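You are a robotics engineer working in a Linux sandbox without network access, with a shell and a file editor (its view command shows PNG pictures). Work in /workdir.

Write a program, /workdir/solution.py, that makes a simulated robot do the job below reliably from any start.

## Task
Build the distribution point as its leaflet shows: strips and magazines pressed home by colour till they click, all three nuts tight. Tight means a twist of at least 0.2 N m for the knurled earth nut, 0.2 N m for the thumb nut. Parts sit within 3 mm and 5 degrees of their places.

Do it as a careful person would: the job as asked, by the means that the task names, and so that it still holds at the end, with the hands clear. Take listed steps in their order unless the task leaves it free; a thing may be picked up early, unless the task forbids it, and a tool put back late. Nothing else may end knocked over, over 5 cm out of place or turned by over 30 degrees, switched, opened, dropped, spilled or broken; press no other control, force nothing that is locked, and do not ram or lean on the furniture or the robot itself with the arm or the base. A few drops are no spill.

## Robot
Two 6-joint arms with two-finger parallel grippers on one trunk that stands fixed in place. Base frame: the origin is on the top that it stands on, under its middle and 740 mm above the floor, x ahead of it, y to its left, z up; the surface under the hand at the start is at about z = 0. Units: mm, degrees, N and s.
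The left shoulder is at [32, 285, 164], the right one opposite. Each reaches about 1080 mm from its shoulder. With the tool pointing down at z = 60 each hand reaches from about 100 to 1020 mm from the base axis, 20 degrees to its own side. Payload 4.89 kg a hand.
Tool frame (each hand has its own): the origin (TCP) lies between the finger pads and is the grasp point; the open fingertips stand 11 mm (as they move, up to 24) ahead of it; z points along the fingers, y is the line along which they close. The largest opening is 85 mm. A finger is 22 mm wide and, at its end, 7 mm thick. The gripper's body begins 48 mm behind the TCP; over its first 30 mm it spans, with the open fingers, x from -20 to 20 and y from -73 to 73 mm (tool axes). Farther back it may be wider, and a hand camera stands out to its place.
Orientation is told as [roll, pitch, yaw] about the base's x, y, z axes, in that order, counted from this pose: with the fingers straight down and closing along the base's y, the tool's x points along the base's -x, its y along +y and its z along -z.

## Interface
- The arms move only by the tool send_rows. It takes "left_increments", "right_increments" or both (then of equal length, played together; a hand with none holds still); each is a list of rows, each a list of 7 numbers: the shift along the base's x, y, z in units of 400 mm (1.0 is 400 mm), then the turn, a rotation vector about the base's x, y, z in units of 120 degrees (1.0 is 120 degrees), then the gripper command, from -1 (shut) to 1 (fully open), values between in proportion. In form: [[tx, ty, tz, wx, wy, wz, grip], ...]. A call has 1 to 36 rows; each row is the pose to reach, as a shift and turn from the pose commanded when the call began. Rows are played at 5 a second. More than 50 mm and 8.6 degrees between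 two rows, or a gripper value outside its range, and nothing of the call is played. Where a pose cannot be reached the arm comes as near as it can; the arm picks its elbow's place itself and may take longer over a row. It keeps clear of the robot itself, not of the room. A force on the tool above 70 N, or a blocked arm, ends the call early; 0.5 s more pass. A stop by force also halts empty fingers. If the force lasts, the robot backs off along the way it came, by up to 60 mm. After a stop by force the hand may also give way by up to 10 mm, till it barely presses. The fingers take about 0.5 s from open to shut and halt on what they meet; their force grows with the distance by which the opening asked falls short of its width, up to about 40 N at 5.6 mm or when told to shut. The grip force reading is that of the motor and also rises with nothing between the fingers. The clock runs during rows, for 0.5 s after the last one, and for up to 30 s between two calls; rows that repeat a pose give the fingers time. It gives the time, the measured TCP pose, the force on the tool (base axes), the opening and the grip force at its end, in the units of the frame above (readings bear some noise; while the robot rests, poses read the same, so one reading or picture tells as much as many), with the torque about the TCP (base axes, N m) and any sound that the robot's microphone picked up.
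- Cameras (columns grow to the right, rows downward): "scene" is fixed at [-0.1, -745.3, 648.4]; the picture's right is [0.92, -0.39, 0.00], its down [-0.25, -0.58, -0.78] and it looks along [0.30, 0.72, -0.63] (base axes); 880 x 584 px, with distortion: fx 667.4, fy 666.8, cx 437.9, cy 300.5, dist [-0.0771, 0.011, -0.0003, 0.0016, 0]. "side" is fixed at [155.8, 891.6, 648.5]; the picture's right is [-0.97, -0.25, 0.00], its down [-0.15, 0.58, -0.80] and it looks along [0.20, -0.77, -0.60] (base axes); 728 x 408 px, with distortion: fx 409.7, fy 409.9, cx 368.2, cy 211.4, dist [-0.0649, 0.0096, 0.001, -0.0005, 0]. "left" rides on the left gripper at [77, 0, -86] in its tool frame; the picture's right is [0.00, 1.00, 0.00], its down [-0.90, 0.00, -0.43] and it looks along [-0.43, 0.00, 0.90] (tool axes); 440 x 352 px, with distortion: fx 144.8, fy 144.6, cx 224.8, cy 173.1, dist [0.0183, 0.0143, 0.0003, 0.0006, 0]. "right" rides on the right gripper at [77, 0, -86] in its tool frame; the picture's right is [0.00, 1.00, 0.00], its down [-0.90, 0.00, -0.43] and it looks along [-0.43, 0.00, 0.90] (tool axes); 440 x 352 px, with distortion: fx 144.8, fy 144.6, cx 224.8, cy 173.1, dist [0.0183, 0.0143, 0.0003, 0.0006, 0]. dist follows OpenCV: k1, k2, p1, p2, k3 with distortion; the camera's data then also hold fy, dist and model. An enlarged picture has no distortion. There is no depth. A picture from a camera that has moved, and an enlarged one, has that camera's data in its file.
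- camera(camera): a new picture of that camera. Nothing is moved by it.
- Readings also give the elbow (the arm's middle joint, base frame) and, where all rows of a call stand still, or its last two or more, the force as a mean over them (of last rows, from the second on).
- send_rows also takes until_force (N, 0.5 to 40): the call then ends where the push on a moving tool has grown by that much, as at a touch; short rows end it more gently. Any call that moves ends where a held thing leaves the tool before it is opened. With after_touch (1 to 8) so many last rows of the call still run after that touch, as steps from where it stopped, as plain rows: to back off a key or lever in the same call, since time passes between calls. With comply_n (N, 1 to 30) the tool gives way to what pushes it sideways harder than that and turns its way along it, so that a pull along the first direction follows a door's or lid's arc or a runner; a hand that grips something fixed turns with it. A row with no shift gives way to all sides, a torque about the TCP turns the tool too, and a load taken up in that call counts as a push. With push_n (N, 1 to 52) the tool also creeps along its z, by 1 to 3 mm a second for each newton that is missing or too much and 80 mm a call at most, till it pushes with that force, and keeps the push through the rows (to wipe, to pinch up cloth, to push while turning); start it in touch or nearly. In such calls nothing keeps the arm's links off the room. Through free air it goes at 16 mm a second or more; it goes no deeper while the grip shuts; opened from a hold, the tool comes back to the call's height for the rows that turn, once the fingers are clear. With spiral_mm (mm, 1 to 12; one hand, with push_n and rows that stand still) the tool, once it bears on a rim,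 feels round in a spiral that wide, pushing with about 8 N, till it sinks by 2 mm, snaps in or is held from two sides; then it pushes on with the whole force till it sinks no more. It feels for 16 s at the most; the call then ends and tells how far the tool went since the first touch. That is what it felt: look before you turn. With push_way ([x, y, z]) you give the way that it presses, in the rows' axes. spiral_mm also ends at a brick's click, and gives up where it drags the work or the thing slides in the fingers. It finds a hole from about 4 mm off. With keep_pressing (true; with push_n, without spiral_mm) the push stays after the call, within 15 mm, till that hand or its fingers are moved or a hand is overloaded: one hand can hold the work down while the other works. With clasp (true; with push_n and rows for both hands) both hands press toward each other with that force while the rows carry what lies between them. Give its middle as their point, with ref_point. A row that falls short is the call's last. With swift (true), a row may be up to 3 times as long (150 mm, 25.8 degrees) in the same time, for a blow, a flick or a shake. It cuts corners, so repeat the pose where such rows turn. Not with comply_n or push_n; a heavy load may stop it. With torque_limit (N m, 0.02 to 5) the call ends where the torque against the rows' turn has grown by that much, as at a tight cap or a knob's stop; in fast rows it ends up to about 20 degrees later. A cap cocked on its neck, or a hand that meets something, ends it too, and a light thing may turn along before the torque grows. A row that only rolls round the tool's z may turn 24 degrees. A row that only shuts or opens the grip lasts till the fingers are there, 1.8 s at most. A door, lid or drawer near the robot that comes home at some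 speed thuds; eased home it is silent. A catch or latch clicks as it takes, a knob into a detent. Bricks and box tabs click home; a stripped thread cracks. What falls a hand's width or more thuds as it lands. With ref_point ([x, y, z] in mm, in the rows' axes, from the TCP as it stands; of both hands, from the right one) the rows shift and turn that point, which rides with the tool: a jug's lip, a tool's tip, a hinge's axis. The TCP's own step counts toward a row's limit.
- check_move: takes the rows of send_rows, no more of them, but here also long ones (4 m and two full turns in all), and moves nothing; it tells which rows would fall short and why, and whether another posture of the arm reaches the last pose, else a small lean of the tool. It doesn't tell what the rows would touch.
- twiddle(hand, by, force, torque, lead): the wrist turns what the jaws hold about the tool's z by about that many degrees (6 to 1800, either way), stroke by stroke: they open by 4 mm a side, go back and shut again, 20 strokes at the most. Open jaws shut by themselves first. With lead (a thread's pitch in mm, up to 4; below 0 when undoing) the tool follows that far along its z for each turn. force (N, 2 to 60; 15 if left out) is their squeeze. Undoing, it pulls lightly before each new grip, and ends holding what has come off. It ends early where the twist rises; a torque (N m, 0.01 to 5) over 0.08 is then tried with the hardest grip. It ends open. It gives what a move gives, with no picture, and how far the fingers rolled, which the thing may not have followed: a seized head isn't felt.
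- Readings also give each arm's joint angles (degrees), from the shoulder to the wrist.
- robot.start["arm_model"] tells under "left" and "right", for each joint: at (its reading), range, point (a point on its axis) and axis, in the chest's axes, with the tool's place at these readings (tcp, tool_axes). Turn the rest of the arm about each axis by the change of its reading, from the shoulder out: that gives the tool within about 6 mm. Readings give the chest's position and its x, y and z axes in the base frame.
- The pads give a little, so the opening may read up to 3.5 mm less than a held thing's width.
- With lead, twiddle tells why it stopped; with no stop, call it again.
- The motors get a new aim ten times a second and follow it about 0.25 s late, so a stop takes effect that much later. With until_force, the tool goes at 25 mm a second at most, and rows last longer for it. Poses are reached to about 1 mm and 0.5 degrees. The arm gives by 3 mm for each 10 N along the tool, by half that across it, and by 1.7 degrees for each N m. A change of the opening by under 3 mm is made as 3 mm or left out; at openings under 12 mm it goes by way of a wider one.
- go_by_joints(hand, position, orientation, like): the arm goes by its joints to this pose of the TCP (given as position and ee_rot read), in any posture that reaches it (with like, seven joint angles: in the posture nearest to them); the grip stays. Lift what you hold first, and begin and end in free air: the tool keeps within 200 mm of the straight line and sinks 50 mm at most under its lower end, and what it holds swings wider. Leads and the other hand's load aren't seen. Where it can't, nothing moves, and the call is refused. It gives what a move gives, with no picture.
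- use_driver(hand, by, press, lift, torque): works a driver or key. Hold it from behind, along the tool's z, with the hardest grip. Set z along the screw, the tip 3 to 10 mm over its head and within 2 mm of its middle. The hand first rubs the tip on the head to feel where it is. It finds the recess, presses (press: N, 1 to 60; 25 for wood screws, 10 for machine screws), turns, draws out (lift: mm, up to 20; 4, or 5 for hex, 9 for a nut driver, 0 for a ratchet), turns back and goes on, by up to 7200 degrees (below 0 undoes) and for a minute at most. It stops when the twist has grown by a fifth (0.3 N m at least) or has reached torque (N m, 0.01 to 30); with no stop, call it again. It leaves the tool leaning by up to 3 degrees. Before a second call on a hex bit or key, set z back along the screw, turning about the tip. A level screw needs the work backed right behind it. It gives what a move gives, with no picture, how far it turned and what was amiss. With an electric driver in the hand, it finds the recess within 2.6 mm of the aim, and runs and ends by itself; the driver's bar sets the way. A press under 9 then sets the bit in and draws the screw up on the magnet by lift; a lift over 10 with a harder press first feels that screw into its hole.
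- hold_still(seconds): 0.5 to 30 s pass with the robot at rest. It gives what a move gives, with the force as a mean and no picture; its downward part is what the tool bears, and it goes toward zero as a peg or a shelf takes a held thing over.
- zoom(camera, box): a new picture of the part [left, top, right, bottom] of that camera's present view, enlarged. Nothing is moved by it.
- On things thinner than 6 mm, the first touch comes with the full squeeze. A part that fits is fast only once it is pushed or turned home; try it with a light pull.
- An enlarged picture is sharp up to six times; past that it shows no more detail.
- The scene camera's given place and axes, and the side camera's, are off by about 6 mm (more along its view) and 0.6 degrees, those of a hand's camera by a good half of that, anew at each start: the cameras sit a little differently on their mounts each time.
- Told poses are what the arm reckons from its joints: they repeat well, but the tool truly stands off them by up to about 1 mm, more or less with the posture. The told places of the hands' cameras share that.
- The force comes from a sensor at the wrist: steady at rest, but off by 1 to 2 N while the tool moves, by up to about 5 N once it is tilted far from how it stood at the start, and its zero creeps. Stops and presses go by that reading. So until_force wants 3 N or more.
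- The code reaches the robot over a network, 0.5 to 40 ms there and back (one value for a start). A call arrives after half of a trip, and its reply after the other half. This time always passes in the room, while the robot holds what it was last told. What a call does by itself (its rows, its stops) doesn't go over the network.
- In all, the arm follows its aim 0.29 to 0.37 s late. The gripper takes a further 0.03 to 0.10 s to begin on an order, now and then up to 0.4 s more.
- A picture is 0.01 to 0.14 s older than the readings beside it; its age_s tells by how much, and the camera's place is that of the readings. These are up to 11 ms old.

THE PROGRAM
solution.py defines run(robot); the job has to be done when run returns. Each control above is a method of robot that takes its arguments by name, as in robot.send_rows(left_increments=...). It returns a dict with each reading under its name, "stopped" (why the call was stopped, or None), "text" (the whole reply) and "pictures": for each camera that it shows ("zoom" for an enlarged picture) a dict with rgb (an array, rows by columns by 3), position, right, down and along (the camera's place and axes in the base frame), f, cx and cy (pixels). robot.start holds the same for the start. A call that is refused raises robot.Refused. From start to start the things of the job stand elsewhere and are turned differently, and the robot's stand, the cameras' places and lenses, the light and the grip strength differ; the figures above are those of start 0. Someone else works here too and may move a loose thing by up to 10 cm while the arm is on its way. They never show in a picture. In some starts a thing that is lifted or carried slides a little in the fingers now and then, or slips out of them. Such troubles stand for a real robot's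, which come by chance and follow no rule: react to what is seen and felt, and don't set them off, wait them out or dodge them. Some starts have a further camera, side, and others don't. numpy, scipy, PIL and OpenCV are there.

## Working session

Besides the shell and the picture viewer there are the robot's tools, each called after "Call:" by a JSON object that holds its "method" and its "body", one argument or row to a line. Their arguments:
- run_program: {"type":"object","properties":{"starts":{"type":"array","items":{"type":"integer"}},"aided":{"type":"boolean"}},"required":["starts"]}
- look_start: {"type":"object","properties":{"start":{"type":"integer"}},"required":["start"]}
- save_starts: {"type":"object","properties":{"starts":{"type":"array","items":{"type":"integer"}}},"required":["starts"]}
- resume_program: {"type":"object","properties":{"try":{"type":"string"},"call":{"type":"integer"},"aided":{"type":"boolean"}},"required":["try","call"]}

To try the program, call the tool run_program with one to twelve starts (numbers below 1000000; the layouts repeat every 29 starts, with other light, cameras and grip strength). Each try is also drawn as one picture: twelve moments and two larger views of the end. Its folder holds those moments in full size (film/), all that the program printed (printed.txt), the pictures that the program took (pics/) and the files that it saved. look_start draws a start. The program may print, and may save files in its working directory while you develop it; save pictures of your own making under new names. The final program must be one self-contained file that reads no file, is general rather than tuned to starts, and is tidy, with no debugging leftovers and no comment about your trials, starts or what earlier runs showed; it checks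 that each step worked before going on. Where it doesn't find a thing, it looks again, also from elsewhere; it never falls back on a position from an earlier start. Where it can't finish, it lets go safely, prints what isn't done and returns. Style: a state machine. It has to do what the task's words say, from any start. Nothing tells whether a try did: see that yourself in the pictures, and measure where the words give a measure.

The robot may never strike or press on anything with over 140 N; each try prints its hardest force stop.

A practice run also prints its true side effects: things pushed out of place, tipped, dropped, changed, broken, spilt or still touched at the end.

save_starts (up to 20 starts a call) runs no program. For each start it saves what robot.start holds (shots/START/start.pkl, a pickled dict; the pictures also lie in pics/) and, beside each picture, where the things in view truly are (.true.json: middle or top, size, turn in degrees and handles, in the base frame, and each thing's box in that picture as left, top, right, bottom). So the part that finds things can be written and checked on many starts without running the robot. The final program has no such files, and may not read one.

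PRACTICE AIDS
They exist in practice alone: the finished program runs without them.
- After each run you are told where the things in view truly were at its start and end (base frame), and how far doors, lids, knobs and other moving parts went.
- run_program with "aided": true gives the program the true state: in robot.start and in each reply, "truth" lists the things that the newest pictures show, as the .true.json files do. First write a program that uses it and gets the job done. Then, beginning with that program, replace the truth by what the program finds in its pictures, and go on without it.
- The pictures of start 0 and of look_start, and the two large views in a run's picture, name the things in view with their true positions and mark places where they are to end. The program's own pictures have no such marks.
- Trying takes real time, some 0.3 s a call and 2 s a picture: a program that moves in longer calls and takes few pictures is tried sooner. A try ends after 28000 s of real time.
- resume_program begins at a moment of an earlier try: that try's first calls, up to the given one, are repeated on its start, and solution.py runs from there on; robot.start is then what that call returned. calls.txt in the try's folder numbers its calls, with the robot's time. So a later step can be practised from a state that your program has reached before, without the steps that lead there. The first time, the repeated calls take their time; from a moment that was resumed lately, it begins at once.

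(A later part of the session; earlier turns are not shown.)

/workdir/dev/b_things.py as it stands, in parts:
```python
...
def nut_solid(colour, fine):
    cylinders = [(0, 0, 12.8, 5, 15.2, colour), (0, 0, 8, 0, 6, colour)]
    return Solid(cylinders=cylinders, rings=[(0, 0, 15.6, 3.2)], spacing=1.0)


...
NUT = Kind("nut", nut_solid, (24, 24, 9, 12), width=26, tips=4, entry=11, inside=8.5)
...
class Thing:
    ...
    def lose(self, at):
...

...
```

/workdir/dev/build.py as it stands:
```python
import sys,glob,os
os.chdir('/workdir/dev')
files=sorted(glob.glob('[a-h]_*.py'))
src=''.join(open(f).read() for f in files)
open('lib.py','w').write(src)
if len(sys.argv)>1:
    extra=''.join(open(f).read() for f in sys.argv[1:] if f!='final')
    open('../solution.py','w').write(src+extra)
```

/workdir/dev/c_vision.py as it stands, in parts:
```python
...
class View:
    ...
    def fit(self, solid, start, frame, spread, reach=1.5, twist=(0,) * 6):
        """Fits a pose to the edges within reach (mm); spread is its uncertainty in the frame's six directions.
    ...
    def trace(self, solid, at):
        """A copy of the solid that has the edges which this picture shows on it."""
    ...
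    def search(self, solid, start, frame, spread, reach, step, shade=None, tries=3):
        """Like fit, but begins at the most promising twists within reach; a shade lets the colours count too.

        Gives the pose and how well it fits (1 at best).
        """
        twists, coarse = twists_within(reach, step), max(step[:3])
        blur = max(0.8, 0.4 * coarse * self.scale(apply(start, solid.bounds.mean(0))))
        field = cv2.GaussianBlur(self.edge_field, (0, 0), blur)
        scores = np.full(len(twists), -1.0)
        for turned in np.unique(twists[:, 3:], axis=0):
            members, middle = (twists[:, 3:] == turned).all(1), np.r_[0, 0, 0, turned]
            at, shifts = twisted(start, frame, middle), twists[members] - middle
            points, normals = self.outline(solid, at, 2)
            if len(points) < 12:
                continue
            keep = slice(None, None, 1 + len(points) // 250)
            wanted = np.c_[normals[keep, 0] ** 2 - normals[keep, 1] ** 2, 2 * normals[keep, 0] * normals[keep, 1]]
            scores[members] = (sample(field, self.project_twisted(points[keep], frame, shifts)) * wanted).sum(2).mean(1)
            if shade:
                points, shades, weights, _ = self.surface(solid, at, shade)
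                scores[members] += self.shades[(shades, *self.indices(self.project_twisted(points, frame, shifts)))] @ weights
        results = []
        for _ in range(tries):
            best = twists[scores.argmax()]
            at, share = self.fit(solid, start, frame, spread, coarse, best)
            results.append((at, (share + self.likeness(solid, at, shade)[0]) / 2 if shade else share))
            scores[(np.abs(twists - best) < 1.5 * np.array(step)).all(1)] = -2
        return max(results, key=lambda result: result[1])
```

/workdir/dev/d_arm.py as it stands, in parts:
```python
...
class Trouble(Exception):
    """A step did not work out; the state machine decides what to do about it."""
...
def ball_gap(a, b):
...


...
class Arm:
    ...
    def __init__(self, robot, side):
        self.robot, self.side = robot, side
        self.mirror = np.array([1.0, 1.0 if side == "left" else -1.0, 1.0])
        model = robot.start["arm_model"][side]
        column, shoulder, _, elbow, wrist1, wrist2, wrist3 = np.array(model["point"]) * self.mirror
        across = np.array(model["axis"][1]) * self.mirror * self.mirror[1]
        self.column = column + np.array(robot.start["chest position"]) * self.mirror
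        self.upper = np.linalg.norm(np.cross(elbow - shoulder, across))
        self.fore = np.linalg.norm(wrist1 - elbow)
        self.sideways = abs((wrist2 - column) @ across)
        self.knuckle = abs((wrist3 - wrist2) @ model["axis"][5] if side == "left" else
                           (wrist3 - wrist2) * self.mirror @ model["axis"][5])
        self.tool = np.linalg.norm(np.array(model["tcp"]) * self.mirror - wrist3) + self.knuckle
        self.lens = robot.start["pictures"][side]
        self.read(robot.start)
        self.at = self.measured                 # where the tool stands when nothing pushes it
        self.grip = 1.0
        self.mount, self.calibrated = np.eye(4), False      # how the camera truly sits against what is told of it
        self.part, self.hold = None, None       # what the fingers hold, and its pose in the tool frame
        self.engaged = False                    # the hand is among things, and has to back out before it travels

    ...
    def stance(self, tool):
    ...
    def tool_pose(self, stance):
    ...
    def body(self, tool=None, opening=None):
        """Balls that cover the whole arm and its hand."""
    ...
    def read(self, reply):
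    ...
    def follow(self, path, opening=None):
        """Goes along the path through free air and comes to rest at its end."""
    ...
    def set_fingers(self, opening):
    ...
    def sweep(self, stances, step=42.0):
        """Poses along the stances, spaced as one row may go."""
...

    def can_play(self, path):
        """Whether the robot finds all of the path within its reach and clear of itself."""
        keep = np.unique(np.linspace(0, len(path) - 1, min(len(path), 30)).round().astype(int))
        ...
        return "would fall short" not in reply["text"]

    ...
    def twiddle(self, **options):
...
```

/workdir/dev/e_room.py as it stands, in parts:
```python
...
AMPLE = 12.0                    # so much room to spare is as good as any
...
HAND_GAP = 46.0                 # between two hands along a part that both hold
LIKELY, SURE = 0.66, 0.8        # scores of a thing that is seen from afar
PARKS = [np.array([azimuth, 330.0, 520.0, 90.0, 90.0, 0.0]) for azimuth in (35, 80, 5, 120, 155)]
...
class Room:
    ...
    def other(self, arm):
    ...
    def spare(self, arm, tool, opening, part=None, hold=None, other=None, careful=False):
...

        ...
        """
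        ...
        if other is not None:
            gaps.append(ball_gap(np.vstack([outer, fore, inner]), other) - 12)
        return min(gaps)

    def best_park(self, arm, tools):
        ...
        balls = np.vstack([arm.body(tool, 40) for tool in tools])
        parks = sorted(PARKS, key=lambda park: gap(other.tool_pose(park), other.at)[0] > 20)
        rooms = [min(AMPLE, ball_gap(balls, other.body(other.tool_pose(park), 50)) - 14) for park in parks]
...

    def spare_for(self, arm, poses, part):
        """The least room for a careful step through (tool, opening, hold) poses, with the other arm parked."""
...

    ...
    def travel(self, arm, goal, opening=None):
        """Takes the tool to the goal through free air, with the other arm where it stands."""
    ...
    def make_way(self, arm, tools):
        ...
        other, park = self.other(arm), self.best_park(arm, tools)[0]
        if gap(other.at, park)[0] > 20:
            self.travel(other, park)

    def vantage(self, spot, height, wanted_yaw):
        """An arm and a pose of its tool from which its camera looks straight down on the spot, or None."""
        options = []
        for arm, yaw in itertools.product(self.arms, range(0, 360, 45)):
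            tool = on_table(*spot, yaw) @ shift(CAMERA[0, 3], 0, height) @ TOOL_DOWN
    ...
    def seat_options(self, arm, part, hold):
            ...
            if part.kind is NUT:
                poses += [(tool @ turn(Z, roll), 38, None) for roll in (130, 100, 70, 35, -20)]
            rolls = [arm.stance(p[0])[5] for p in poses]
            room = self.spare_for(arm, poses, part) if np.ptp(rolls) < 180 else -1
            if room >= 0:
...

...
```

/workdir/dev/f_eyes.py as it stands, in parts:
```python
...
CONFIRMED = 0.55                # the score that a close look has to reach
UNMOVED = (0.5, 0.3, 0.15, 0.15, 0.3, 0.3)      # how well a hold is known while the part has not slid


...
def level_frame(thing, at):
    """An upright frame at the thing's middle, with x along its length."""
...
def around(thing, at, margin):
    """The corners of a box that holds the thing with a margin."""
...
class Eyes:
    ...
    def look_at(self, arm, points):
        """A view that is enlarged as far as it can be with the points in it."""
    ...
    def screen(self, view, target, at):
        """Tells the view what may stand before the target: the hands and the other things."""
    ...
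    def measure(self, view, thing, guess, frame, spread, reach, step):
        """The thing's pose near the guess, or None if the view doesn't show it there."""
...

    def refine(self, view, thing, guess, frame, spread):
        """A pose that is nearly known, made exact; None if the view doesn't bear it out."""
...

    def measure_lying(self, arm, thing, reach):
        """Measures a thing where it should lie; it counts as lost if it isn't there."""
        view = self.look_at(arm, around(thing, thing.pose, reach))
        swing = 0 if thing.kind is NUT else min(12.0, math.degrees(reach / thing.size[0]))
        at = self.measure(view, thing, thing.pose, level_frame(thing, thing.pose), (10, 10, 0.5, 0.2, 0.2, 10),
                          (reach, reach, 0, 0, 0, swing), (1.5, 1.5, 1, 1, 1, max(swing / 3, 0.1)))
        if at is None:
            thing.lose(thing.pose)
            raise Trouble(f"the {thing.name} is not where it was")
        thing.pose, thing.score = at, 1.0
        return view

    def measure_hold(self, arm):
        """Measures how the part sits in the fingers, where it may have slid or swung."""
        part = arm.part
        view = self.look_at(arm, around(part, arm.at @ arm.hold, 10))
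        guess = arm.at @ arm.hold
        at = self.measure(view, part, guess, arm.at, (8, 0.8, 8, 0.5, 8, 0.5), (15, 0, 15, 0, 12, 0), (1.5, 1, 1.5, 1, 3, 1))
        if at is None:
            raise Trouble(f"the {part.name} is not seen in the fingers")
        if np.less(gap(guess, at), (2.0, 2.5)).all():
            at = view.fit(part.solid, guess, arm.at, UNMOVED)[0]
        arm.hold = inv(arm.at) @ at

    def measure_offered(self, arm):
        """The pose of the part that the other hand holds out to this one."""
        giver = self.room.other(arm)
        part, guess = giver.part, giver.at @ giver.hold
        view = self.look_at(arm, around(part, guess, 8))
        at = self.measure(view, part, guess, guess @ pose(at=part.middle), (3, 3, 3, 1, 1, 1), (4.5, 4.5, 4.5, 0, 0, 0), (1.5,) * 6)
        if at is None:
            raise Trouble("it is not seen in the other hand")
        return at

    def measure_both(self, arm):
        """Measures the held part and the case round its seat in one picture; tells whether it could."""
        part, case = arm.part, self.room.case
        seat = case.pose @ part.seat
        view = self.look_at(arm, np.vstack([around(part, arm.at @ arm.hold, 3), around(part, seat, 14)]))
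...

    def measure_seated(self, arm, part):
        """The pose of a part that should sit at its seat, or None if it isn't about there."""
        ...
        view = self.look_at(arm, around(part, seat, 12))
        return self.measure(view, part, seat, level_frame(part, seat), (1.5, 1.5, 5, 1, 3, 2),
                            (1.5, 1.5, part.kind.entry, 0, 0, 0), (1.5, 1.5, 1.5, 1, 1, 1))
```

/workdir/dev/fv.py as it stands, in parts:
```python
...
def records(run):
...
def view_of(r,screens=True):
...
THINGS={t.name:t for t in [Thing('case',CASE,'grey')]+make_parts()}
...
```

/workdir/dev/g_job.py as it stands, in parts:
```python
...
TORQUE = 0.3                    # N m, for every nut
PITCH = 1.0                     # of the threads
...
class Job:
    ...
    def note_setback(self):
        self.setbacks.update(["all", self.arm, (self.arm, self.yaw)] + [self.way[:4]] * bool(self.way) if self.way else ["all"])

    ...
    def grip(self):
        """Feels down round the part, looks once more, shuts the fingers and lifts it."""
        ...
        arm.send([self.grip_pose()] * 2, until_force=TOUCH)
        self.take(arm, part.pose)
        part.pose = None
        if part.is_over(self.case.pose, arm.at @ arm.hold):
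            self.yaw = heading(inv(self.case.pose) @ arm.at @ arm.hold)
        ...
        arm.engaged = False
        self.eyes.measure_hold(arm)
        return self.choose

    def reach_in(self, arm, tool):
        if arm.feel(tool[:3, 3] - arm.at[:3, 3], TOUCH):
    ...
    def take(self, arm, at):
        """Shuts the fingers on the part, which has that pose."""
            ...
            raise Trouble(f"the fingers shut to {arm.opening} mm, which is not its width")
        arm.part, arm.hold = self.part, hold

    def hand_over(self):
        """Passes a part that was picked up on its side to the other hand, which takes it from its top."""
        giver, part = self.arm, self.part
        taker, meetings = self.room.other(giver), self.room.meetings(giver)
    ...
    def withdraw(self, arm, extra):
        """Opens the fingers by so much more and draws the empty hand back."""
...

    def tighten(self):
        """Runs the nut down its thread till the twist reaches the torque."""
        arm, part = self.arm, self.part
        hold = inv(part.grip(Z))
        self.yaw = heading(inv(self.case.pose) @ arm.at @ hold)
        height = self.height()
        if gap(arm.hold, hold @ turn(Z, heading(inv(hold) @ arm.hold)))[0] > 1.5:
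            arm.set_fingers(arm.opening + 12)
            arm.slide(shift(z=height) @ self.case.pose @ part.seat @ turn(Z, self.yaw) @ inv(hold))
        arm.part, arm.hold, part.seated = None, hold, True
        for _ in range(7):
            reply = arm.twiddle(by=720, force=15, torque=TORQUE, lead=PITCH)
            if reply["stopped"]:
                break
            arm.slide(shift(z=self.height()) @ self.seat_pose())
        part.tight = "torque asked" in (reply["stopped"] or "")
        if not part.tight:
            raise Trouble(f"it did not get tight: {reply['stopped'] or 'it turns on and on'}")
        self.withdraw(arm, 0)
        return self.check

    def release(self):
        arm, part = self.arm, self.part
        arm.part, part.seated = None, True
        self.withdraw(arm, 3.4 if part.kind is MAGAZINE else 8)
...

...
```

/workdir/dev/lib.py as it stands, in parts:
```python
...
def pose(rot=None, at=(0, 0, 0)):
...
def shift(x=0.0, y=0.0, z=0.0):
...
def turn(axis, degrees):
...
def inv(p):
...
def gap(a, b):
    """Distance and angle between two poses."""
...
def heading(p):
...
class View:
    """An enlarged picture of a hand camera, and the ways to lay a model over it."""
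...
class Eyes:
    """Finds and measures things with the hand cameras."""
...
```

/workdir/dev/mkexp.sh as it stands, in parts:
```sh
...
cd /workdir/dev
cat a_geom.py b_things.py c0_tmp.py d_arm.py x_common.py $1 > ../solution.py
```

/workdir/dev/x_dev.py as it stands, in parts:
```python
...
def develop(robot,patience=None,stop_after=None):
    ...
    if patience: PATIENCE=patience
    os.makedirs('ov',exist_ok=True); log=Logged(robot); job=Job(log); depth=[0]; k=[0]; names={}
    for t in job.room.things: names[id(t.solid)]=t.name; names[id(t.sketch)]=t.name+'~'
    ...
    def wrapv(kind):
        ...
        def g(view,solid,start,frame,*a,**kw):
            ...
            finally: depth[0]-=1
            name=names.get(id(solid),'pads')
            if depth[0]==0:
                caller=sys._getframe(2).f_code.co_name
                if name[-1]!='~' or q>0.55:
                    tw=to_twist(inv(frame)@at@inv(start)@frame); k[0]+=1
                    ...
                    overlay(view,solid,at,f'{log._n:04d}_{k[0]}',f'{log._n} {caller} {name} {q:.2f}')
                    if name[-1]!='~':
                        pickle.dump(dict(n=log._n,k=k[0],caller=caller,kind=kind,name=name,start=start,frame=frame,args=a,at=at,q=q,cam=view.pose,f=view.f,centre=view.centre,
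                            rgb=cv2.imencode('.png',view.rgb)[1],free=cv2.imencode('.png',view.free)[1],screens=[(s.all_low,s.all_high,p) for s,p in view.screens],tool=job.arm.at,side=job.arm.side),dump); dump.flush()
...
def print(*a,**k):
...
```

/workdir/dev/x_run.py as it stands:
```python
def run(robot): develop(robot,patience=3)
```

```bash
cd /workdir/dev; python3 - <<'EOF'
s=open('f_eyes.py').read()
a=s.index('    def measure_lying'); b=s.index('    def measure_offered')
s=s[:a]+'''    def measure_lying(self, arm, thing, reach):
        """Measures a thing where it should lie; it counts as lost if it isn't there."""
        view = self.look_at(arm, around(thing, thing.pose, reach))
        swing = 0 if thing.kind is NUT else min(12.0, math.degrees(reach / thing.size[0]))
        spread = (10, 10, min(0.5, thing.size[0] / 200), 0.2, 0.2, max(swing, 0.01))
        at = self.measure(view, thing, thing.pose, level_frame(thing, thing.pose), spread,
                          (reach, reach, 0, 0, 0, swing), (1.5, 1.5, 1, 1, 1, max(swing / 3, 0.1)))
        if at is None:
            thing.lose(thing.pose)
            raise Trouble(f"the {thing.name} is not where it was")
        thing.pose, thing.score = at, 1.0

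    def look_into_fingers(self, arm):
        view = self.look_at(arm, around(arm.part, arm.at @ arm.hold, 10))
        self.screen(view, arm.part, arm.at @ arm.hold)
        return view

    def learn_hold(self, arm):
        """Notes how the part looks that has just been gripped, to tell later whether it has slid."""
        view, part = self.look_into_fingers(arm), arm.part
        at = view.fit(part.solid, arm.at @ arm.hold, arm.at, (1.5, 0.4, min(1.0, part.size[0] / 150), 0.3, 0.3, 0.3))[0]
        arm.hold, arm.looks = inv(arm.at) @ at, view.trace(part.solid, at)

    def measure_hold(self, arm):
        """Measures how the part sits in the fingers; a larger change has to fit the picture clearly better."""
        view = self.look_into_fingers(arm)
        guess, options = arm.at @ arm.hold, []
        for doubt, spread, reach, step in SLIDES:
            at, share = view.search(arm.looks, guess, arm.at, spread, reach, step)
            options.append((share - doubt, at))
            if share > 0.9 - doubt:
                break
        score, at = max(options, key=lambda option: option[0])
        if score < 0.42:
            raise Trouble("it is not seen in the fingers")
        arm.hold = inv(arm.at) @ at

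'''+s[b:]
a=s.index('    def measure_both'); b=s.index('    def measure_seated')
s=s[:a]+'''    def measure_seat(self, arm):
        """Measures the case from close by, round the seat of the held part."""
        case = self.room.case
        seat = case.pose @ arm.part.seat
        view = self.look_at(arm, np.vstack([around(arm.part, arm.at @ arm.hold, 3), around(arm.part, seat, 14)]))
        self.screen(view, case, case.pose)
        at, share = view.fit(case.solid, case.pose, seat, (1, 1, 0.5, 0.1, 0.1, 0.3))
        if share < 0.4:
            raise Trouble("its seat is not where it was")
        case.pose = at

'''+s[b:]
a=s.index('    def refine'); b=s.index('    def measure_lying')
s=s[:a]+s[b:]
s=s.replace('''UNMOVED = (0.5, 0.3, 0.15, 0.15, 0.3, 0.3)      # how well a hold is known while the part has not slid
''','''# How a part may have moved in the fingers (not at all, out along them, freely, far): the doubt that this has to
# overcome, and the spread, reach and step of the search for it.
SLIDES = [(0.0, (0.5, 0.3, 0.15, 0.15, 0.3, 0.3), (0,) * 6, (0.6,) * 6),
          (0.04, (0.5, 0.3, 8, 0.2, 0.7, 0.3), (0, 0, 18, 0, 0, 0), (1,) * 6),
          (0.09, (8, 0.8, 8, 0.5, 8, 0.5), (15, 0, 15, 0, 12, 0), (1.5, 1, 1.5, 1, 3, 1)),
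          (0.15, (12, 0.8, 12, 0.5, 20, 0.5), (24, 0, 24, 0, 48, 0), (2, 1, 2, 1, 4, 1))]
''')
s=s.replace('''        return self.measure(view, part, seat, level_frame(part, seat), (1.5, 1.5, 5, 1, 3, 2),
                            (1.5, 1.5, part.kind.entry, 0, 0, 0), (1.5, 1.5, 1.5, 1, 1, 1))''','''        spread = (0.5, 0.5, 5, 0.1, 0.1, 0.1) if part.kind is NUT else (1, 1, 5, 1, part.size[0] / 40, 2)
        return self.measure(view, part, seat, level_frame(part, seat), spread, (1.5, 1.5, part.kind.entry, 0, 0, 0), (1.5,) * 6)''')
open('f_eyes.py','w').write(s)

s=open('c_vision.py').read()
s=s.replace("        for _ in range(tries):\n            best","        for _ in range(min(tries, len(twists))):\n            best")
open('c_vision.py','w').write(s)

s=open('b_things.py').read()
s=s.replace('''[(0, 0, 12.8, 5, 15.2, colour), (0, 0, 8, 0, 6, colour)]''','''[(0, 0, 13, 5.3, 15.4, colour), (0, 0, 8, 0, 6, colour)]''').replace('(0, 0, 15.6, 3.2)','(0, 0, 15.9, 3.3)')
open('b_things.py','w').write(s)

s=open('d_arm.py').read()
s=s.replace('''        self.engaged = False ''','''        self.looks = None                       # its solid with the edges that it showed when it was gripped
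        self.engaged = False ''')
s=s.replace('''    def can_play(self, path):''','''    def swing(self, goal):
        """Goes a short way to the goal with each joint turning one way only."""
        self.follow([self.tool_pose(stance) for stance in self.sweep([self.stance(self.at), self.stance(goal)])])

    def can_play(self, path):''')
open('d_arm.py','w').write(s)

s=open('e_room.py').read()
s=s.replace('''            gaps.append(ball_gap(np.vstack([outer, fore, inner]), other) - 12)''','''            gaps.append(ball_gap(np.vstack([outer, fore, inner]), other) - 20)''')
a=s.index('        parks = sorted(PARKS'); b=s.index('    def spare_for')
s=s[:a]+'''        parks = [other.tool_pose(park) for park in PARKS]
        rooms = [min(AMPLE, ball_gap(balls, other.body(park, 50)) - 18) for park in parks]
        best = np.argmax([room + 5 * (room > 4 and gap(park, other.at)[0] < 20) for room, park in zip(rooms, parks)])
        return parks[best], rooms[best]

'''+s[b:]
s=s.replace('''        if gap(other.at, park)[0] > 20:
            self.travel(other, park)
''','''        if gap(other.at, park)[0] > 20:
            try:
                self.travel(other, park)
            except Trouble:
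                self.travel(arm, arm.tool_pose(PARKS[0]))
                self.travel(other, park)
''')
s=s.replace('''for roll in (130, 100, 70, 35, -20)]
            rolls = [arm.stance(p[0])[5] for p in poses]
            room = self.spare_for(arm, poses, part) if np.ptp(rolls) < 180 else -1''','''for roll in np.linspace(-10, STROKE + 3, 7)]
            rolls = [arm.stance(p[0])[5] for p in poses]
            room = self.spare_for(arm, poses, part) if np.abs(np.diff(rolls)).max() < 90 else -1''')
s=s.replace('''LIKELY, SURE =''','''STROKE = 180.0                  # how far the wrist rolls in one stroke on a nut
LIKELY, SURE =''')
open('e_room.py','w').write(s)

s=open('g_job.py').read()
s=s.replace('''        arm.part, arm.hold = self.part, hold

''','''        arm.part, arm.hold = self.part, hold
        self.part.pose = None
        self.eyes.learn_hold(arm)

''')
s=s.replace('''        self.take(arm, part.pose)
        part.pose = None
''','''        self.take(arm, part.pose)
''')
s=s.replace('''            self.eyes.measure_hold(arm)
            if not self.eyes.measure_both(arm):
                raise Trouble("it could not be seen together with its seat")
''','''            self.eyes.measure_hold(arm)
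            self.eyes.measure_seat(arm)
''')
a=s.index('    def tighten'); b=s.index('    def release')
s=s[:a]+'''    def tighten(self):
        """Runs the nut down its thread till the twist reaches the torque."""
        arm, part = self.arm, self.part
        held_at, hold, height = arm.at @ arm.hold, inv(part.grip(Z)), self.height()
        self.yaw = heading(inv(self.case.pose) @ arm.at @ hold)
        start = pose(self.case.pose[:3, :3], held_at[:3, 3]) @ turn(Z, self.yaw) @ inv(hold)
        if np.greater(gap(arm.at, start), (1.5, 2.0)).any():
            arm.set_fingers(arm.opening + 12)
            arm.swing(start)
        arm.part, arm.hold, part.seated = None, hold, True
        turns, stopped = max(height, 0) / PITCH + 3, None
        while turns > 0:
            stopped = arm.twiddle(by=1080, force=15, torque=TORQUE, lead=PITCH)["stopped"]
            if stopped:
                break
            turns -= 3
            arm.swing(shift(z=arm.at[2, 3] - start[2, 3]) @ start)
        part.tight = "torque asked" in (stopped or "")
        if not part.tight:
            raise Trouble(f"it did not get tight: {stopped or 'it turns on and on'}")
        self.withdraw(arm, 0)
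        return self.check

'''+s[b:]
s=s.replace('''        self.setbacks.update(["all", self.arm, (self.arm, self.yaw)] + [self.way[:4]] * bool(self.way) if self.way else ["all"])''','''        self.setbacks["all"] += 1
        if self.way:
            self.setbacks.update([self.arm, (self.arm, self.yaw), self.way[:4]])''')
open('g_job.py','w').write(s)

s=open('x_dev.py').read()
s=s.replace("name=names.get(id(solid),'pads')","name=names.get(id(solid)) or next((a.part.name+'*' for a in job.room.arms if a.part and a.looks is solid),'pads')")
s=s.replace("                caller=sys._getframe(2).f_code.co_name\n","                caller=sys._getframe(1).f_code.co_name\n                if caller=='measure': caller=sys._getframe(2).f_code.co_name\n                if name[-1]=='*': best=tries.setdefault(log._n,[]); best.append(q)\n                if name[-1]=='*' and len(best)>1 and q<max(best[:-1])+0.03: return at,q\n")
s=s.replace("names={}","names={}; tries={}")
open('x_dev.py','w').write(s)
EOF
python3 build.py; sed -n 1,50p p5.py; time python3 q1.py 0 $(seq 0 14) > /tmp/qa.txt & python3 q1.py 0 $(seq 15 28) > /tmp/qb.txt; wait; cat /tmp/qa.txt /tmp/qb.txt
```

```text
from p3 import *
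ims=[]
cover=parts[10]
for s in (15,22,2,18,11,26):
    V=views_of(s); t=[t for th,t in true_things(s) if th.kind=='cover'][0]
    P=on_table(*t['centre'][:2],t['yaw'])
    for v in V[4:]:
        Q,q=v.fit(cover.sketch,P,P,(3,3,.3,.1,.1,2),3)
        print(s,t['centre'],t['yaw'],round(q,2),np.round(v.likeness(cover.sketch,Q,'grey'),2),[np.round(x,1).tolist() for x in v.notice('grey',PATCHES['cover'],4)])
        im=dots(v,cover.sketch,Q,r=0.4); g=(v.shades[6]*255).astype(np.uint8)
        if s in(15,22,2): ims+=[im,cv2.cvtColor(g,cv2.COLOR_GRAY2BGR)]
mont(ims,4)
0 cpu 13 s 144 r/10 r/12 r/11 r/10 r>12/11 l/12 l/12 l>12/1 l/2 r/1 r/11 r/11 r/11
1 cpu 11 s 122 r/11 r/12 r/11 r/12 l>12/11 r/12 r/12 r>12/1 l/2 r/2 r/11 r/12 r/12
2 cpu 8 s 131 r/11 r/11 r/12 r/12 r/12 r>12/11 l/12 r/2 l>12/1 l/1 l/11 l/12 l/11
3 cpu 10 s 161 l/11 l/11 l/11 l/12 l/12 l>12/11 r>12/11 l>11/1 r>11/1 l/1 l/12 l/12 l/12
4 cpu 11 s 152 l/11 l/11 l/11 r/12 r>12/11 l>12/11 r/12 r>12/1 r/2 l/1 l/11 l/12 l/12
5 cpu 9 s 142 r/10 r/10 r/11 r/12 r>12/11 l/12 l/12 l>11/1 l/2 r/1 r/12 r/11 r/12
6 cpu 8 s 112 rT12/11 r/12 r/12 r/12 r/12 r/12 l/12 l/1 rL15>12/1 l/1 l/11 l/11 l/12
7 cpu 14 s 190 l/11 l/12 l/11 l/12 l>12/11 r>11/11 l>11/11 l>12/1 l/2 l/2 r/11 r/11 r/12
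8 cpu 10 s 142 r/11 r/11 r/11 r/12 r/11 r>12/11 l/11 l/2 l>12/2 r>12/1 r/12 r/12 r/12
9 cpu 8 s 131 r/11 r/12 r/11 r/11 r/12 r>12/11 l/12 r/2 l>12/1 l/1 l/12 l/12 l/12
10 cpu 10 s 124 r/10 r/11 r/12 r/12 r/11 r/11 r/12 l>12/1 r/1 r/1 l/12 l/12 l/12
11 cpu 10 s 188 r/11 r/12 l/11 r/11 l/12 r>12/11 l>12/11 rL15>12/1 l>11/1 rL-30/2 r/11 r/12 r/11
12 cpu 12 s 149 l/11 l/11 l/11 r/11 r>12/11 ln/12 l/12 l/1 r>12/1 l>12/1 r/12 r/11 r/12
13 cpu 10 s 166 r/11 r/11 r/11 r/11 r>12/11 l/12 l>12/11 r>12/1 l/1 l>12/1 l/12 l/11 l/11
14 cpu 10 s 175 r/10 r/11 l/12 r/12 l>11/12 r/12 l/11 r>11/2 rL15/1 l/2 l/11 l/10 l/12
15 cpu 15 s 153 r/11 r/12 lT-22/11 lT12n/12 l>11/11 r>12/11 l/12 r/2 r/2 r>12/1 l/11 l/11 l/12
16 cpu 12 s 193 rL-30/-1 r DOWN l/11 rL45/4 rL45/5 r>12/11 rL15/11 r>12/11 r/1 r/1 r>12/1 lL15/12 r/11 r/12
17 cpu 10 s 153 r/11 r/11 r/12 r/11 r/11 r>11/12 l>11/12 r/1 r>12/2 l>12/2 r/12 r/11 r/12
18 cpu 10 s 152 l/11 l/11 l/12 l/11 lL-15/12 r>12/11 l/12 l/1 rL15/2 rL30>12/1 l/11 r/11 r/12
19 cpu 12 s 174 rL15T22/11 r/4 rL-30/3 r/5 r/10 l/12 l>11/11 r/2 r>11/1 rL15>12/1 l/12 l/11 r/11
20 cpu 22 s 201 rL45/0 lT12/11 r DOWN r DOWN r DOWN l/12 rL15/1 rL-30>12/12 r/12 rL-15/2 r/2 r>12/2 l/11 l/12 r/12
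21 cpu 10 s 151 l/10 l/11 l/11 l/11 l/12 l>12/11 r>12/11 r/1 r/1 l>11/1 r/12 r/12 r/11
22 cpu 10 s 123 l/10 l/12 r/11 r/12 r>12/11 l/12 l/12 ln/1 l/1 rL15>12/1 l/11 l/12 l/12
23 cpu 10 s 138 r/11 r/12 r/11 r/12 r/12 r/12 r/12 r>12/1 l>11/1 l/1 l/11 l/12 l/12
24 cpu 9 s 136 r/11 r/12 r/12 r/12 r/12 r/12 r>12/11 l/1 l>12/1 r/2 l/11 l/11 l/12
25 cpu 9 s 131 r/11 r/12 rL30/12 r/11 r>12/11 l/12 l>12/11 r/2 l/1 l/1 r/11 r/11 r/11
26 cpu 11 s 122 rL-15T12/11 r/11 r/12 r/12 r>12/12 l/11 l/11 l>12/2 r/1 l/2 l/11 l/12 l/12
27 cpu 9 s 157 l/11 l/12 l/12 r/11 r/12 r/12 r>12/11 l/1 l>11/1 l/1 l/12 l/10 l/12
28 cpu 9 s 160 r/11 r/11 r/12 r/11 r/11 r/11 l>12/12 r/1 lL-15>12/2 l>11/2 r/11 r/11 r/12
real	2m33.709s
user	2m29.996s
sys	0m1.460s
```

```bash
cd /workdir/dev; cat > t8.py <<'EOF'
from fv import *
import collections
D=collections.defaultdict(list)
for run in ['019_start0','019_start1','019_start2','019_start10']:
    for r in records(run):
        if r['caller'] in('measure_lying','measure_seated','measure_offered') and r['kind']=='search':
            t=THINGS[r['name']]; v=view_of(r); at,q=v.search(t.solid,r['start'],r['frame'],*r['args'])
            D[r['caller'],t.kind.name].append((r['q'],q,gap(at,r['at'])[0]))
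for k,v in D.items(): v=np.array(v); print(k,len(v),'old',np.round([v[:,0].min(),v[:,0].mean()],2),'new',np.round([v[:,1].min(),v[:,1].mean()],2),'moved',np.round([v[:,2].mean(),v[:,2].max()],1))
EOF
python3 t8.py; python3 - <<'EOF'
s=open('/workdir/dev/x_dev.py').read()
s=s.replace("                    if name[-1]!='~':\n","                    if name[-1]!='~' or q>0.6:\n")
open('/workdir/dev/x_dev.py','w').write(s)
EOF
python3 build.py x_dev.py x_run.py; cat ../layouts.txt | head -40
```

```text
('measure_lying', 'bar') 8 old [0.81 0.86] new [0.83 0.86] moved [0.2 0.3]
('measure_lying', 'case') 54 old [0.74 0.83] new [0.74 0.83] moved [0.  0.2]
('measure_seated', 'bar') 4 old [0.82 0.84] new [0.82 0.85] moved [0.7 1.4]
('measure_lying', 'nut') 16 old [0.74 0.79] new [0.65 0.79] moved [1.3 6.2]
('measure_seated', 'nut') 6 old [0.73 0.76] new [0.73 0.76] moved [4.1 9. ]
('measure_lying', 'grommet') 4 old [0.88 0.89] new [0.85 0.88] moved [0.3 0.4]
('measure_seated', 'grommet') 2 old [0.84 0.87] new [0.8  0.84] moved [0.6 0.6]
('measure_lying', 'strip') 6 old [0.76 0.81] new [0.77 0.81] moved [0.5 2.2]
('measure_seated', 'strip') 3 old [0.77 0.8 ] new [0.78 0.82] moved [1.1 2.7]
('measure_offered', 'strip') 3 old [0.74 0.77] new [0.75 0.78] moved [1.5 3.7]
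('measure_lying', 'magazine') 8 old [0.82 0.86] new [0.86 0.88] moved [0.1 0.1]
('measure_offered', 'magazine') 3 old [0.8  0.82] new [0.86 0.88] moved [0.8 1.2]
('measure_seated', 'magazine') 3 old [0.87 0.88] new [0.88 0.89] moved [0.5 0.8]
('measure_lying', 'cover') 2 old [0.84 0.86] new [0.81 0.84] moved [0.1 0.1]
('measure_seated', 'cover') 1 old [0.8 0.8] new [0.79 0.79] moved [0.1 0.1]
==  0 ['scene', 'side', 'left', 'right'] [530, 187, 380] [513, -282, 272] 144.8 (352, 440, 3) [  -0. -745.  648.] 667.4 (584, 880, 3)
    magazine (201,-259 y9)(250,-378 y160 T90)(295,-198 y12); grommet (413,-28 y-111)(428,-139 y-69); cover (280,391 y147); case (280,115 y-90); leaflet (588,117 y-90); bar (351,-311 y-60); nut (445,23 y-93); strip (124,-95 y31 T90)(254,-92 y-90)(329,-95 y-98); nut (420,85 y-108)(445,139 y150)
==  1 ['scene', 'side', 'left', 'right'] [583, 175, 293] [653, -282, 292] 144.8 (352, 440, 3) [ 478. -832.  684.] 609.7 (584, 880, 3)
    magazine (227,-261 y10)(377,-294 y-5)(387,-437 y-150 T90); grommet (133,36 y124)(496,-134 y-36); cover (283,363 y-141); case (312,66 y-96); leaflet (631,94 y-90); bar (419,-240 y23); nut (474,-55 y70); strip (155,-186 y169 T90)(261,-141 y-98)(419,-138 y-78); nut (470,42 y-123)(472,213 y-125)
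==  2 ['scene', 'side', 'left', 'right'] [545, 135, 284] [553, -494, 286] 144.8 (352, 440, 3) [ 376. -576. 1013.] 620.6 (584, 880, 3)
    magazine (198,-212 y-3)(300,-388 y-12 T90)(328,-290 y2); grommet (487,-21 y75)(568,-286 y8); cover (306,380 y23); case (304,94 y-103); leaflet (626,65 y-90); bar (431,-392 y-28); nut (339,-73 y-101); strip (229,-119 y93 T90)(315,-185 y-101)(401,-182 y-101); nut (489,167 y-28)(490,48 y-179)
==  3 ['scene', 'side', 'left', 'right'] [388, -20, 374] [470, -447, 363] 144.8 (352, 440, 3) [298. 623. 813.] 745.3 (584, 880, 3)
    magazine (236,-449 y22 T90)(316,-368 y-2)(449,-369 y157 T90); grommet (235,-176 y70)(493,-132 y-124); cover (236,231 y156); case (330,-35 y-90); leaflet (626,-35 y-90); bar (205,-338 y124); nut (389,-205 y71); strip (136,-146 y-179 T90)(317,-257 y-102)(441,-261 y-6 T90); nut (461,65 y56)(468,-63 y123)
==  4 ['scene', 'side', 'left', 'right'] [466, 94, 367] [509, -394, 335] 144.8 (352, 440, 3) [  21.   85. 1168.] 690.1 (584, 880, 3)
    magazine (301,-299 y6)(317,-235 y7)(419,-393 y-80 T90); grommet (355,-147 y-11)(455,-249 y-153); cover (359,358 y-117); case (319,78 y-94); leaflet (629,64 y-91); bar (178,-295 y-147); nut (477,-75 y62); strip (119,-62 y91 T90)(229,-111 y21 T90)(416,-131 y-75); nut (473,148 y-105)(491,-2 y-83)
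==  5 ['scene', 'side', 'left', 'right'] [542, 146, 369] [526, -280, 331] 144.8 (352, 440, 3) [149. 884. 677.] 558.3 (584, 880, 3)
    magazine (161,-265 y7)(256,-188 y2)(308,-370 y-108 T90); grommet (375,-312 y-163)(404,-59 y-71); cover (284,390 y66); case (260,115 y-92); leaflet (578,84 y-91); bar (403,-154 y-63); nut (399,13 y74); strip (151,-90 y-177 T90)(256,-85 y-79)(344,-107 y-88); nut (400,193 y-130)(407,109 y107)
==  6 ['scene', 'side', 'left', 'right'] [561, -20, 312] [480, -396, 306] 144.8 (352, 440, 3) [ -341. -1040.   883.] 745.3 (584, 880, 3)
    magazine (269,-467 y175 T90)(301,-402 y10)(318,-334 y3); grommet (494,-353 y-150)(553,-359 y-180); cover (332,253 y179); case (321,-44 y-92); leaflet (625,6 y-92); bar (75,-71 y43); nut (470,-78 y-106); strip (149,-179 y-94)(344,-230 y-97)(399,-242 y-100); nut (338,109 y-2)(477,8 y-47)
==  7 ['scene', 'side', 'left', 'right'] [612, 55, 283] [653, -282, 283] 144.8 (352, 440, 3) [381. 785. 750.] 660.8 (584, 880, 3)
    magazine (245,-333 y14)(285,-445 y-70 T90)(407,-274 y31); grommet (152,2 y70)(473,125 y-116); cover (274,382 y-174); case (330,65 y-90); leaflet (631,73 y-89); bar (126,-261 y-167); nut (477,-49 y87); strip (165,-158 y90 T90)(275,-180 y141 T90)(444,-113 y164 T90); nut (477,187 y-153)(481,62 y76)
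==  8 ['scene', 'side', 'left', 'right'] [536, 164, 357] [569, -370, 274] 144.8 (352, 440, 3) [ -92.  315. 1453.] 745.3 (584, 880, 3)
    magazine (208,-323 y0 T90)(285,-257 y13)(424,-413 y13 T90); grommet (85,-42 y122)(528,-258 y-42); cover (295,373 y-89); case (281,104 y59); leaflet (626,65 y-90); bar (411,-272 y143); nut (463,-40 y-101); strip (243,-141 y-85)(294,-151 y-81)(414,-146 y2 T90); nut (484,146 y-47)(485,55 y101)
==  9 ['scene', 'side', 'left', 'right'] [625, 176, 299] [588, -258, 283] 144.8 (352, 440, 3) [-332. -743. 1595.] 745.3 (584, 880, 3)
    magazine (273,-278 y0)(311,-433 y84 T90)(384,-326 y0); grommet (475,-42 y-6)(479,-334 y-37); cover (358,356 y136); case (323,86 y-91); leaflet (619,70 y-89); bar (472,20 y46); nut (470,-109 y-133); strip (217,-107 y141 T90)(311,-138 y-97)(366,-122 y-79); nut (457,169 y-116)(477,88 y86)
==  10 ['scene', 'side', 'left', 'right'] [502, 250, 350] [632, -234, 307] 144.8 (352, 440, 3) [ 71. 867. 664.] 562.4 (584, 880, 3)
    magazine (244,-353 y-47 T90)(262,-187 y4)(279,-232 y0); grommet (379,-51 y155)(432,-176 y151); cover (323,402 y-127); case (216,117 y160); leaflet (576,115 y-90); bar (412,-128 y-165); nut (409,68 y14); strip (144,-118 y-112)(275,-89 y-93)(329,-91 y-83); nut (407,-5 y-170)(444,201 y68)
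?? 11 {'name': 'white kit box right lid wing', 'centre': [258.0, -920.0, 1.0], 'handles': [[275.0, -907.0, 1.0]], 'moves': 'turns', 'axis': [0.0, -1.0, 0.0], 'pivot': [238.0, -923.0, 1.0], 'now': 0.0, 'shut_open': [90.0, 0.0]}
?? 11 {'name': 'white kit box right lid wing', 'centre': [258.0, -920.0, 1.0], 'handles': [[275.0, -907.0, 1.0]], 'moves': 'turns', 'axis': [0.0, -1.0, 0.0], 'pivot': [238.0, -923.0, 1.0], 'now': 0.0, 'shut_open': [90.0, 0.0], 'box': [454, 384, 517, 431]}
?? 11 {'name': 'white kit box right lid wing', 'centre': [258.0, -920.0, 1.0], 'handles': [[275.0, -907.0, 1.0]], 'moves': 'turns', 'axis': [0.0, -1.0, 0.0], 'pivot': [238.0, -923.0, 1.0], 'now': 0.0, 'shut_open': [90.0, 0.0]}
?? 11 {'name': 'white kit box right lid wing', 'centre': [258.0, -920.0, 1.0], 'handles': [[275.0, -907.0, 1.0]], 'moves': 'turns', 'axis': [0.0, -1.0, 0.0], 'pivot': [238.0, -923.0, 1.0], 'now': 0.0, 'shut_open': [90.0, 0.0], 'box': [150, 102, 211, 119]}
==  11 ['scene', 'side', 'left', 'right'] [560, -32, 339] [320, -794, 380] 144.8 (352, 440, 3) [376. 616. 695.] 691.5 (584, 880, 3)
    magazine (194,-574 y-12)(236,-352 y94 T90)(289,-481 y152 T90); grommet (148,-293 y-156)(485,-470 y-55); cover (350,139 y-148); case (319,-135 y-88); leaflet (629,-203 y-90); bar (403,-493 y-2); nut (492,-302 y-140); strip (171,-196 y99 T90)(308,-342 y-89)(397,-345 y-35 T90); nut (448,-170 y84)(477,-60 y-53)
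==  12 ['scene', 'side', 'left', 'right'] [617, 82, 299] [515, -482, 339] 144.8 (352, 440, 3) [367. 815. 750.] 680.8 (584, 880, 3)
    magazine (306,-455 y-179 T90)(329,-329 y-42)(334,-247 y-2 T90); grommet (401,-159 y-7)(464,-140 y-168); cover (363,333 y65); case (303,59 y-92); leaflet (637,76 y-90); bar (191,-300 y-145); nut (489,-72 y65); strip (212,-159 y141 T90)(306,-136 y-88)(346,-148 y-89); nut (445,-5 y-119)(477,147 y136)
==  13 ['scene', 'side', 'left', 'right'] [525, 198, 322] [496, -261, 344] 144.8 (352, 440, 3) [ -222. -1055.  1387.] 745.3 (584, 880, 3)
    magazine (204,-353 y131 T90)(224,-199 y174 T90)(229,-259 y8); grommet (116,39 y-27)(352,-187 y-39); cover (349,435 y174); case (291,163 y-81); leaflet (585,108 y-91); bar (507,-197 y96); nut (416,-94 y-72); strip (59,-131 y51 T90)(220,-98 y125 T90)(359,-52 y-78); nut (422,-40 y159)(433,221 y-128)
?? 14 {'name': 'white kit box right lid wing', 'centre': [259.0, -920.0, 1.0], 'handles': [[275.0, -907.0, 1.0]], 'moves': 'turns', 'axis': [0.0, -1.0, 0.0], 'pivot': [238.0, -923.0, 1.0], 'now': 0.0, 'shut_open': [90.0, 0.0], 'box': [226, 561, 275, 610]}
?? 14 {'name': 'white kit box right lid wing', 'centre': [259.0, -920.0, 1.0], 'handles': [[275.0, -907.0, 1.0]], 'moves': 'turns', 'axis': [0.0, -1.0, 0.0], 'pivot': [238.0, -923.0, 1.0], 'now': 0.0, 'shut_open': [90.0, 0.0], 'box': [499, 90, 528, 126]}
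?? 14 {'name': 'white kit box right lid wing', 'centre': [259.0, -920.0, 1.0], 'handles': [[275.0, -907.0, 1.0]], 'moves': 'turns', 'axis': [0.0, -1.0, 0.0], 'pivot': [238.0, -923.0, 1.0], 'now': 0.0, 'shut_open': [90.0, 0.0]}
?? 14 {'name': 'white kit box right lid wing', 'centre': [259.0, -920.0, 1.0], 'handles': [[275.0, -907.0, 1.0]], 'moves': 'turns', 'axis': [0.0, -1.0, 0.0], 'pivot': [238.0, -923.0, 1.0], 'now': 0.0, 'shut_open': [90.0, 0.0], 'box': [191, 147, 254, 163]}
==  14 ['scene', 'side', 'left', 'right'] [559, -55, 322] [208, -917, 301] 144.8 (352, 440, 3) [ 590. -893. 1072.] 643.0 (584, 880, 3)
    magazine (262,-433 y1)(311,-518 y-23)(407,-638 y174 T90); grommet (280,-597 y-84)(326,-363 y29); cover (188,177 y-90); case (296,-79 y-5); leaflet (628,-133 y-91); bar (532,-543 y20); nut (453,-195 y-65); strip (90,-175 y-98 T90)(259,-267 y-97)(386,-341 y-87); nut (389,-236 y89)(458,-72 y12)
==  15 ['scene', 'side', 'left', 'right'] [388, 26, 379] [441, -477, 366] 144.8 (352, 440, 3) [  58. -890.  670.] 638.9 (584, 880, 3)
    magazine (359,-492 y-63 T90)(386,-341 y2)(413,-389 y-8); grommet (176,-356 y132)(506,-138 y-81); cover (257,271 y-162); case (310,-4 y-105); leaflet (626,-35 y-90); bar (458,-198 y23); nut (468,-142 y97); strip (93,-82 y7 T90)(308,-227 y-93)(364,-249 y-86 T90); nut (470,-72 y15)(481,44 y-87)
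```

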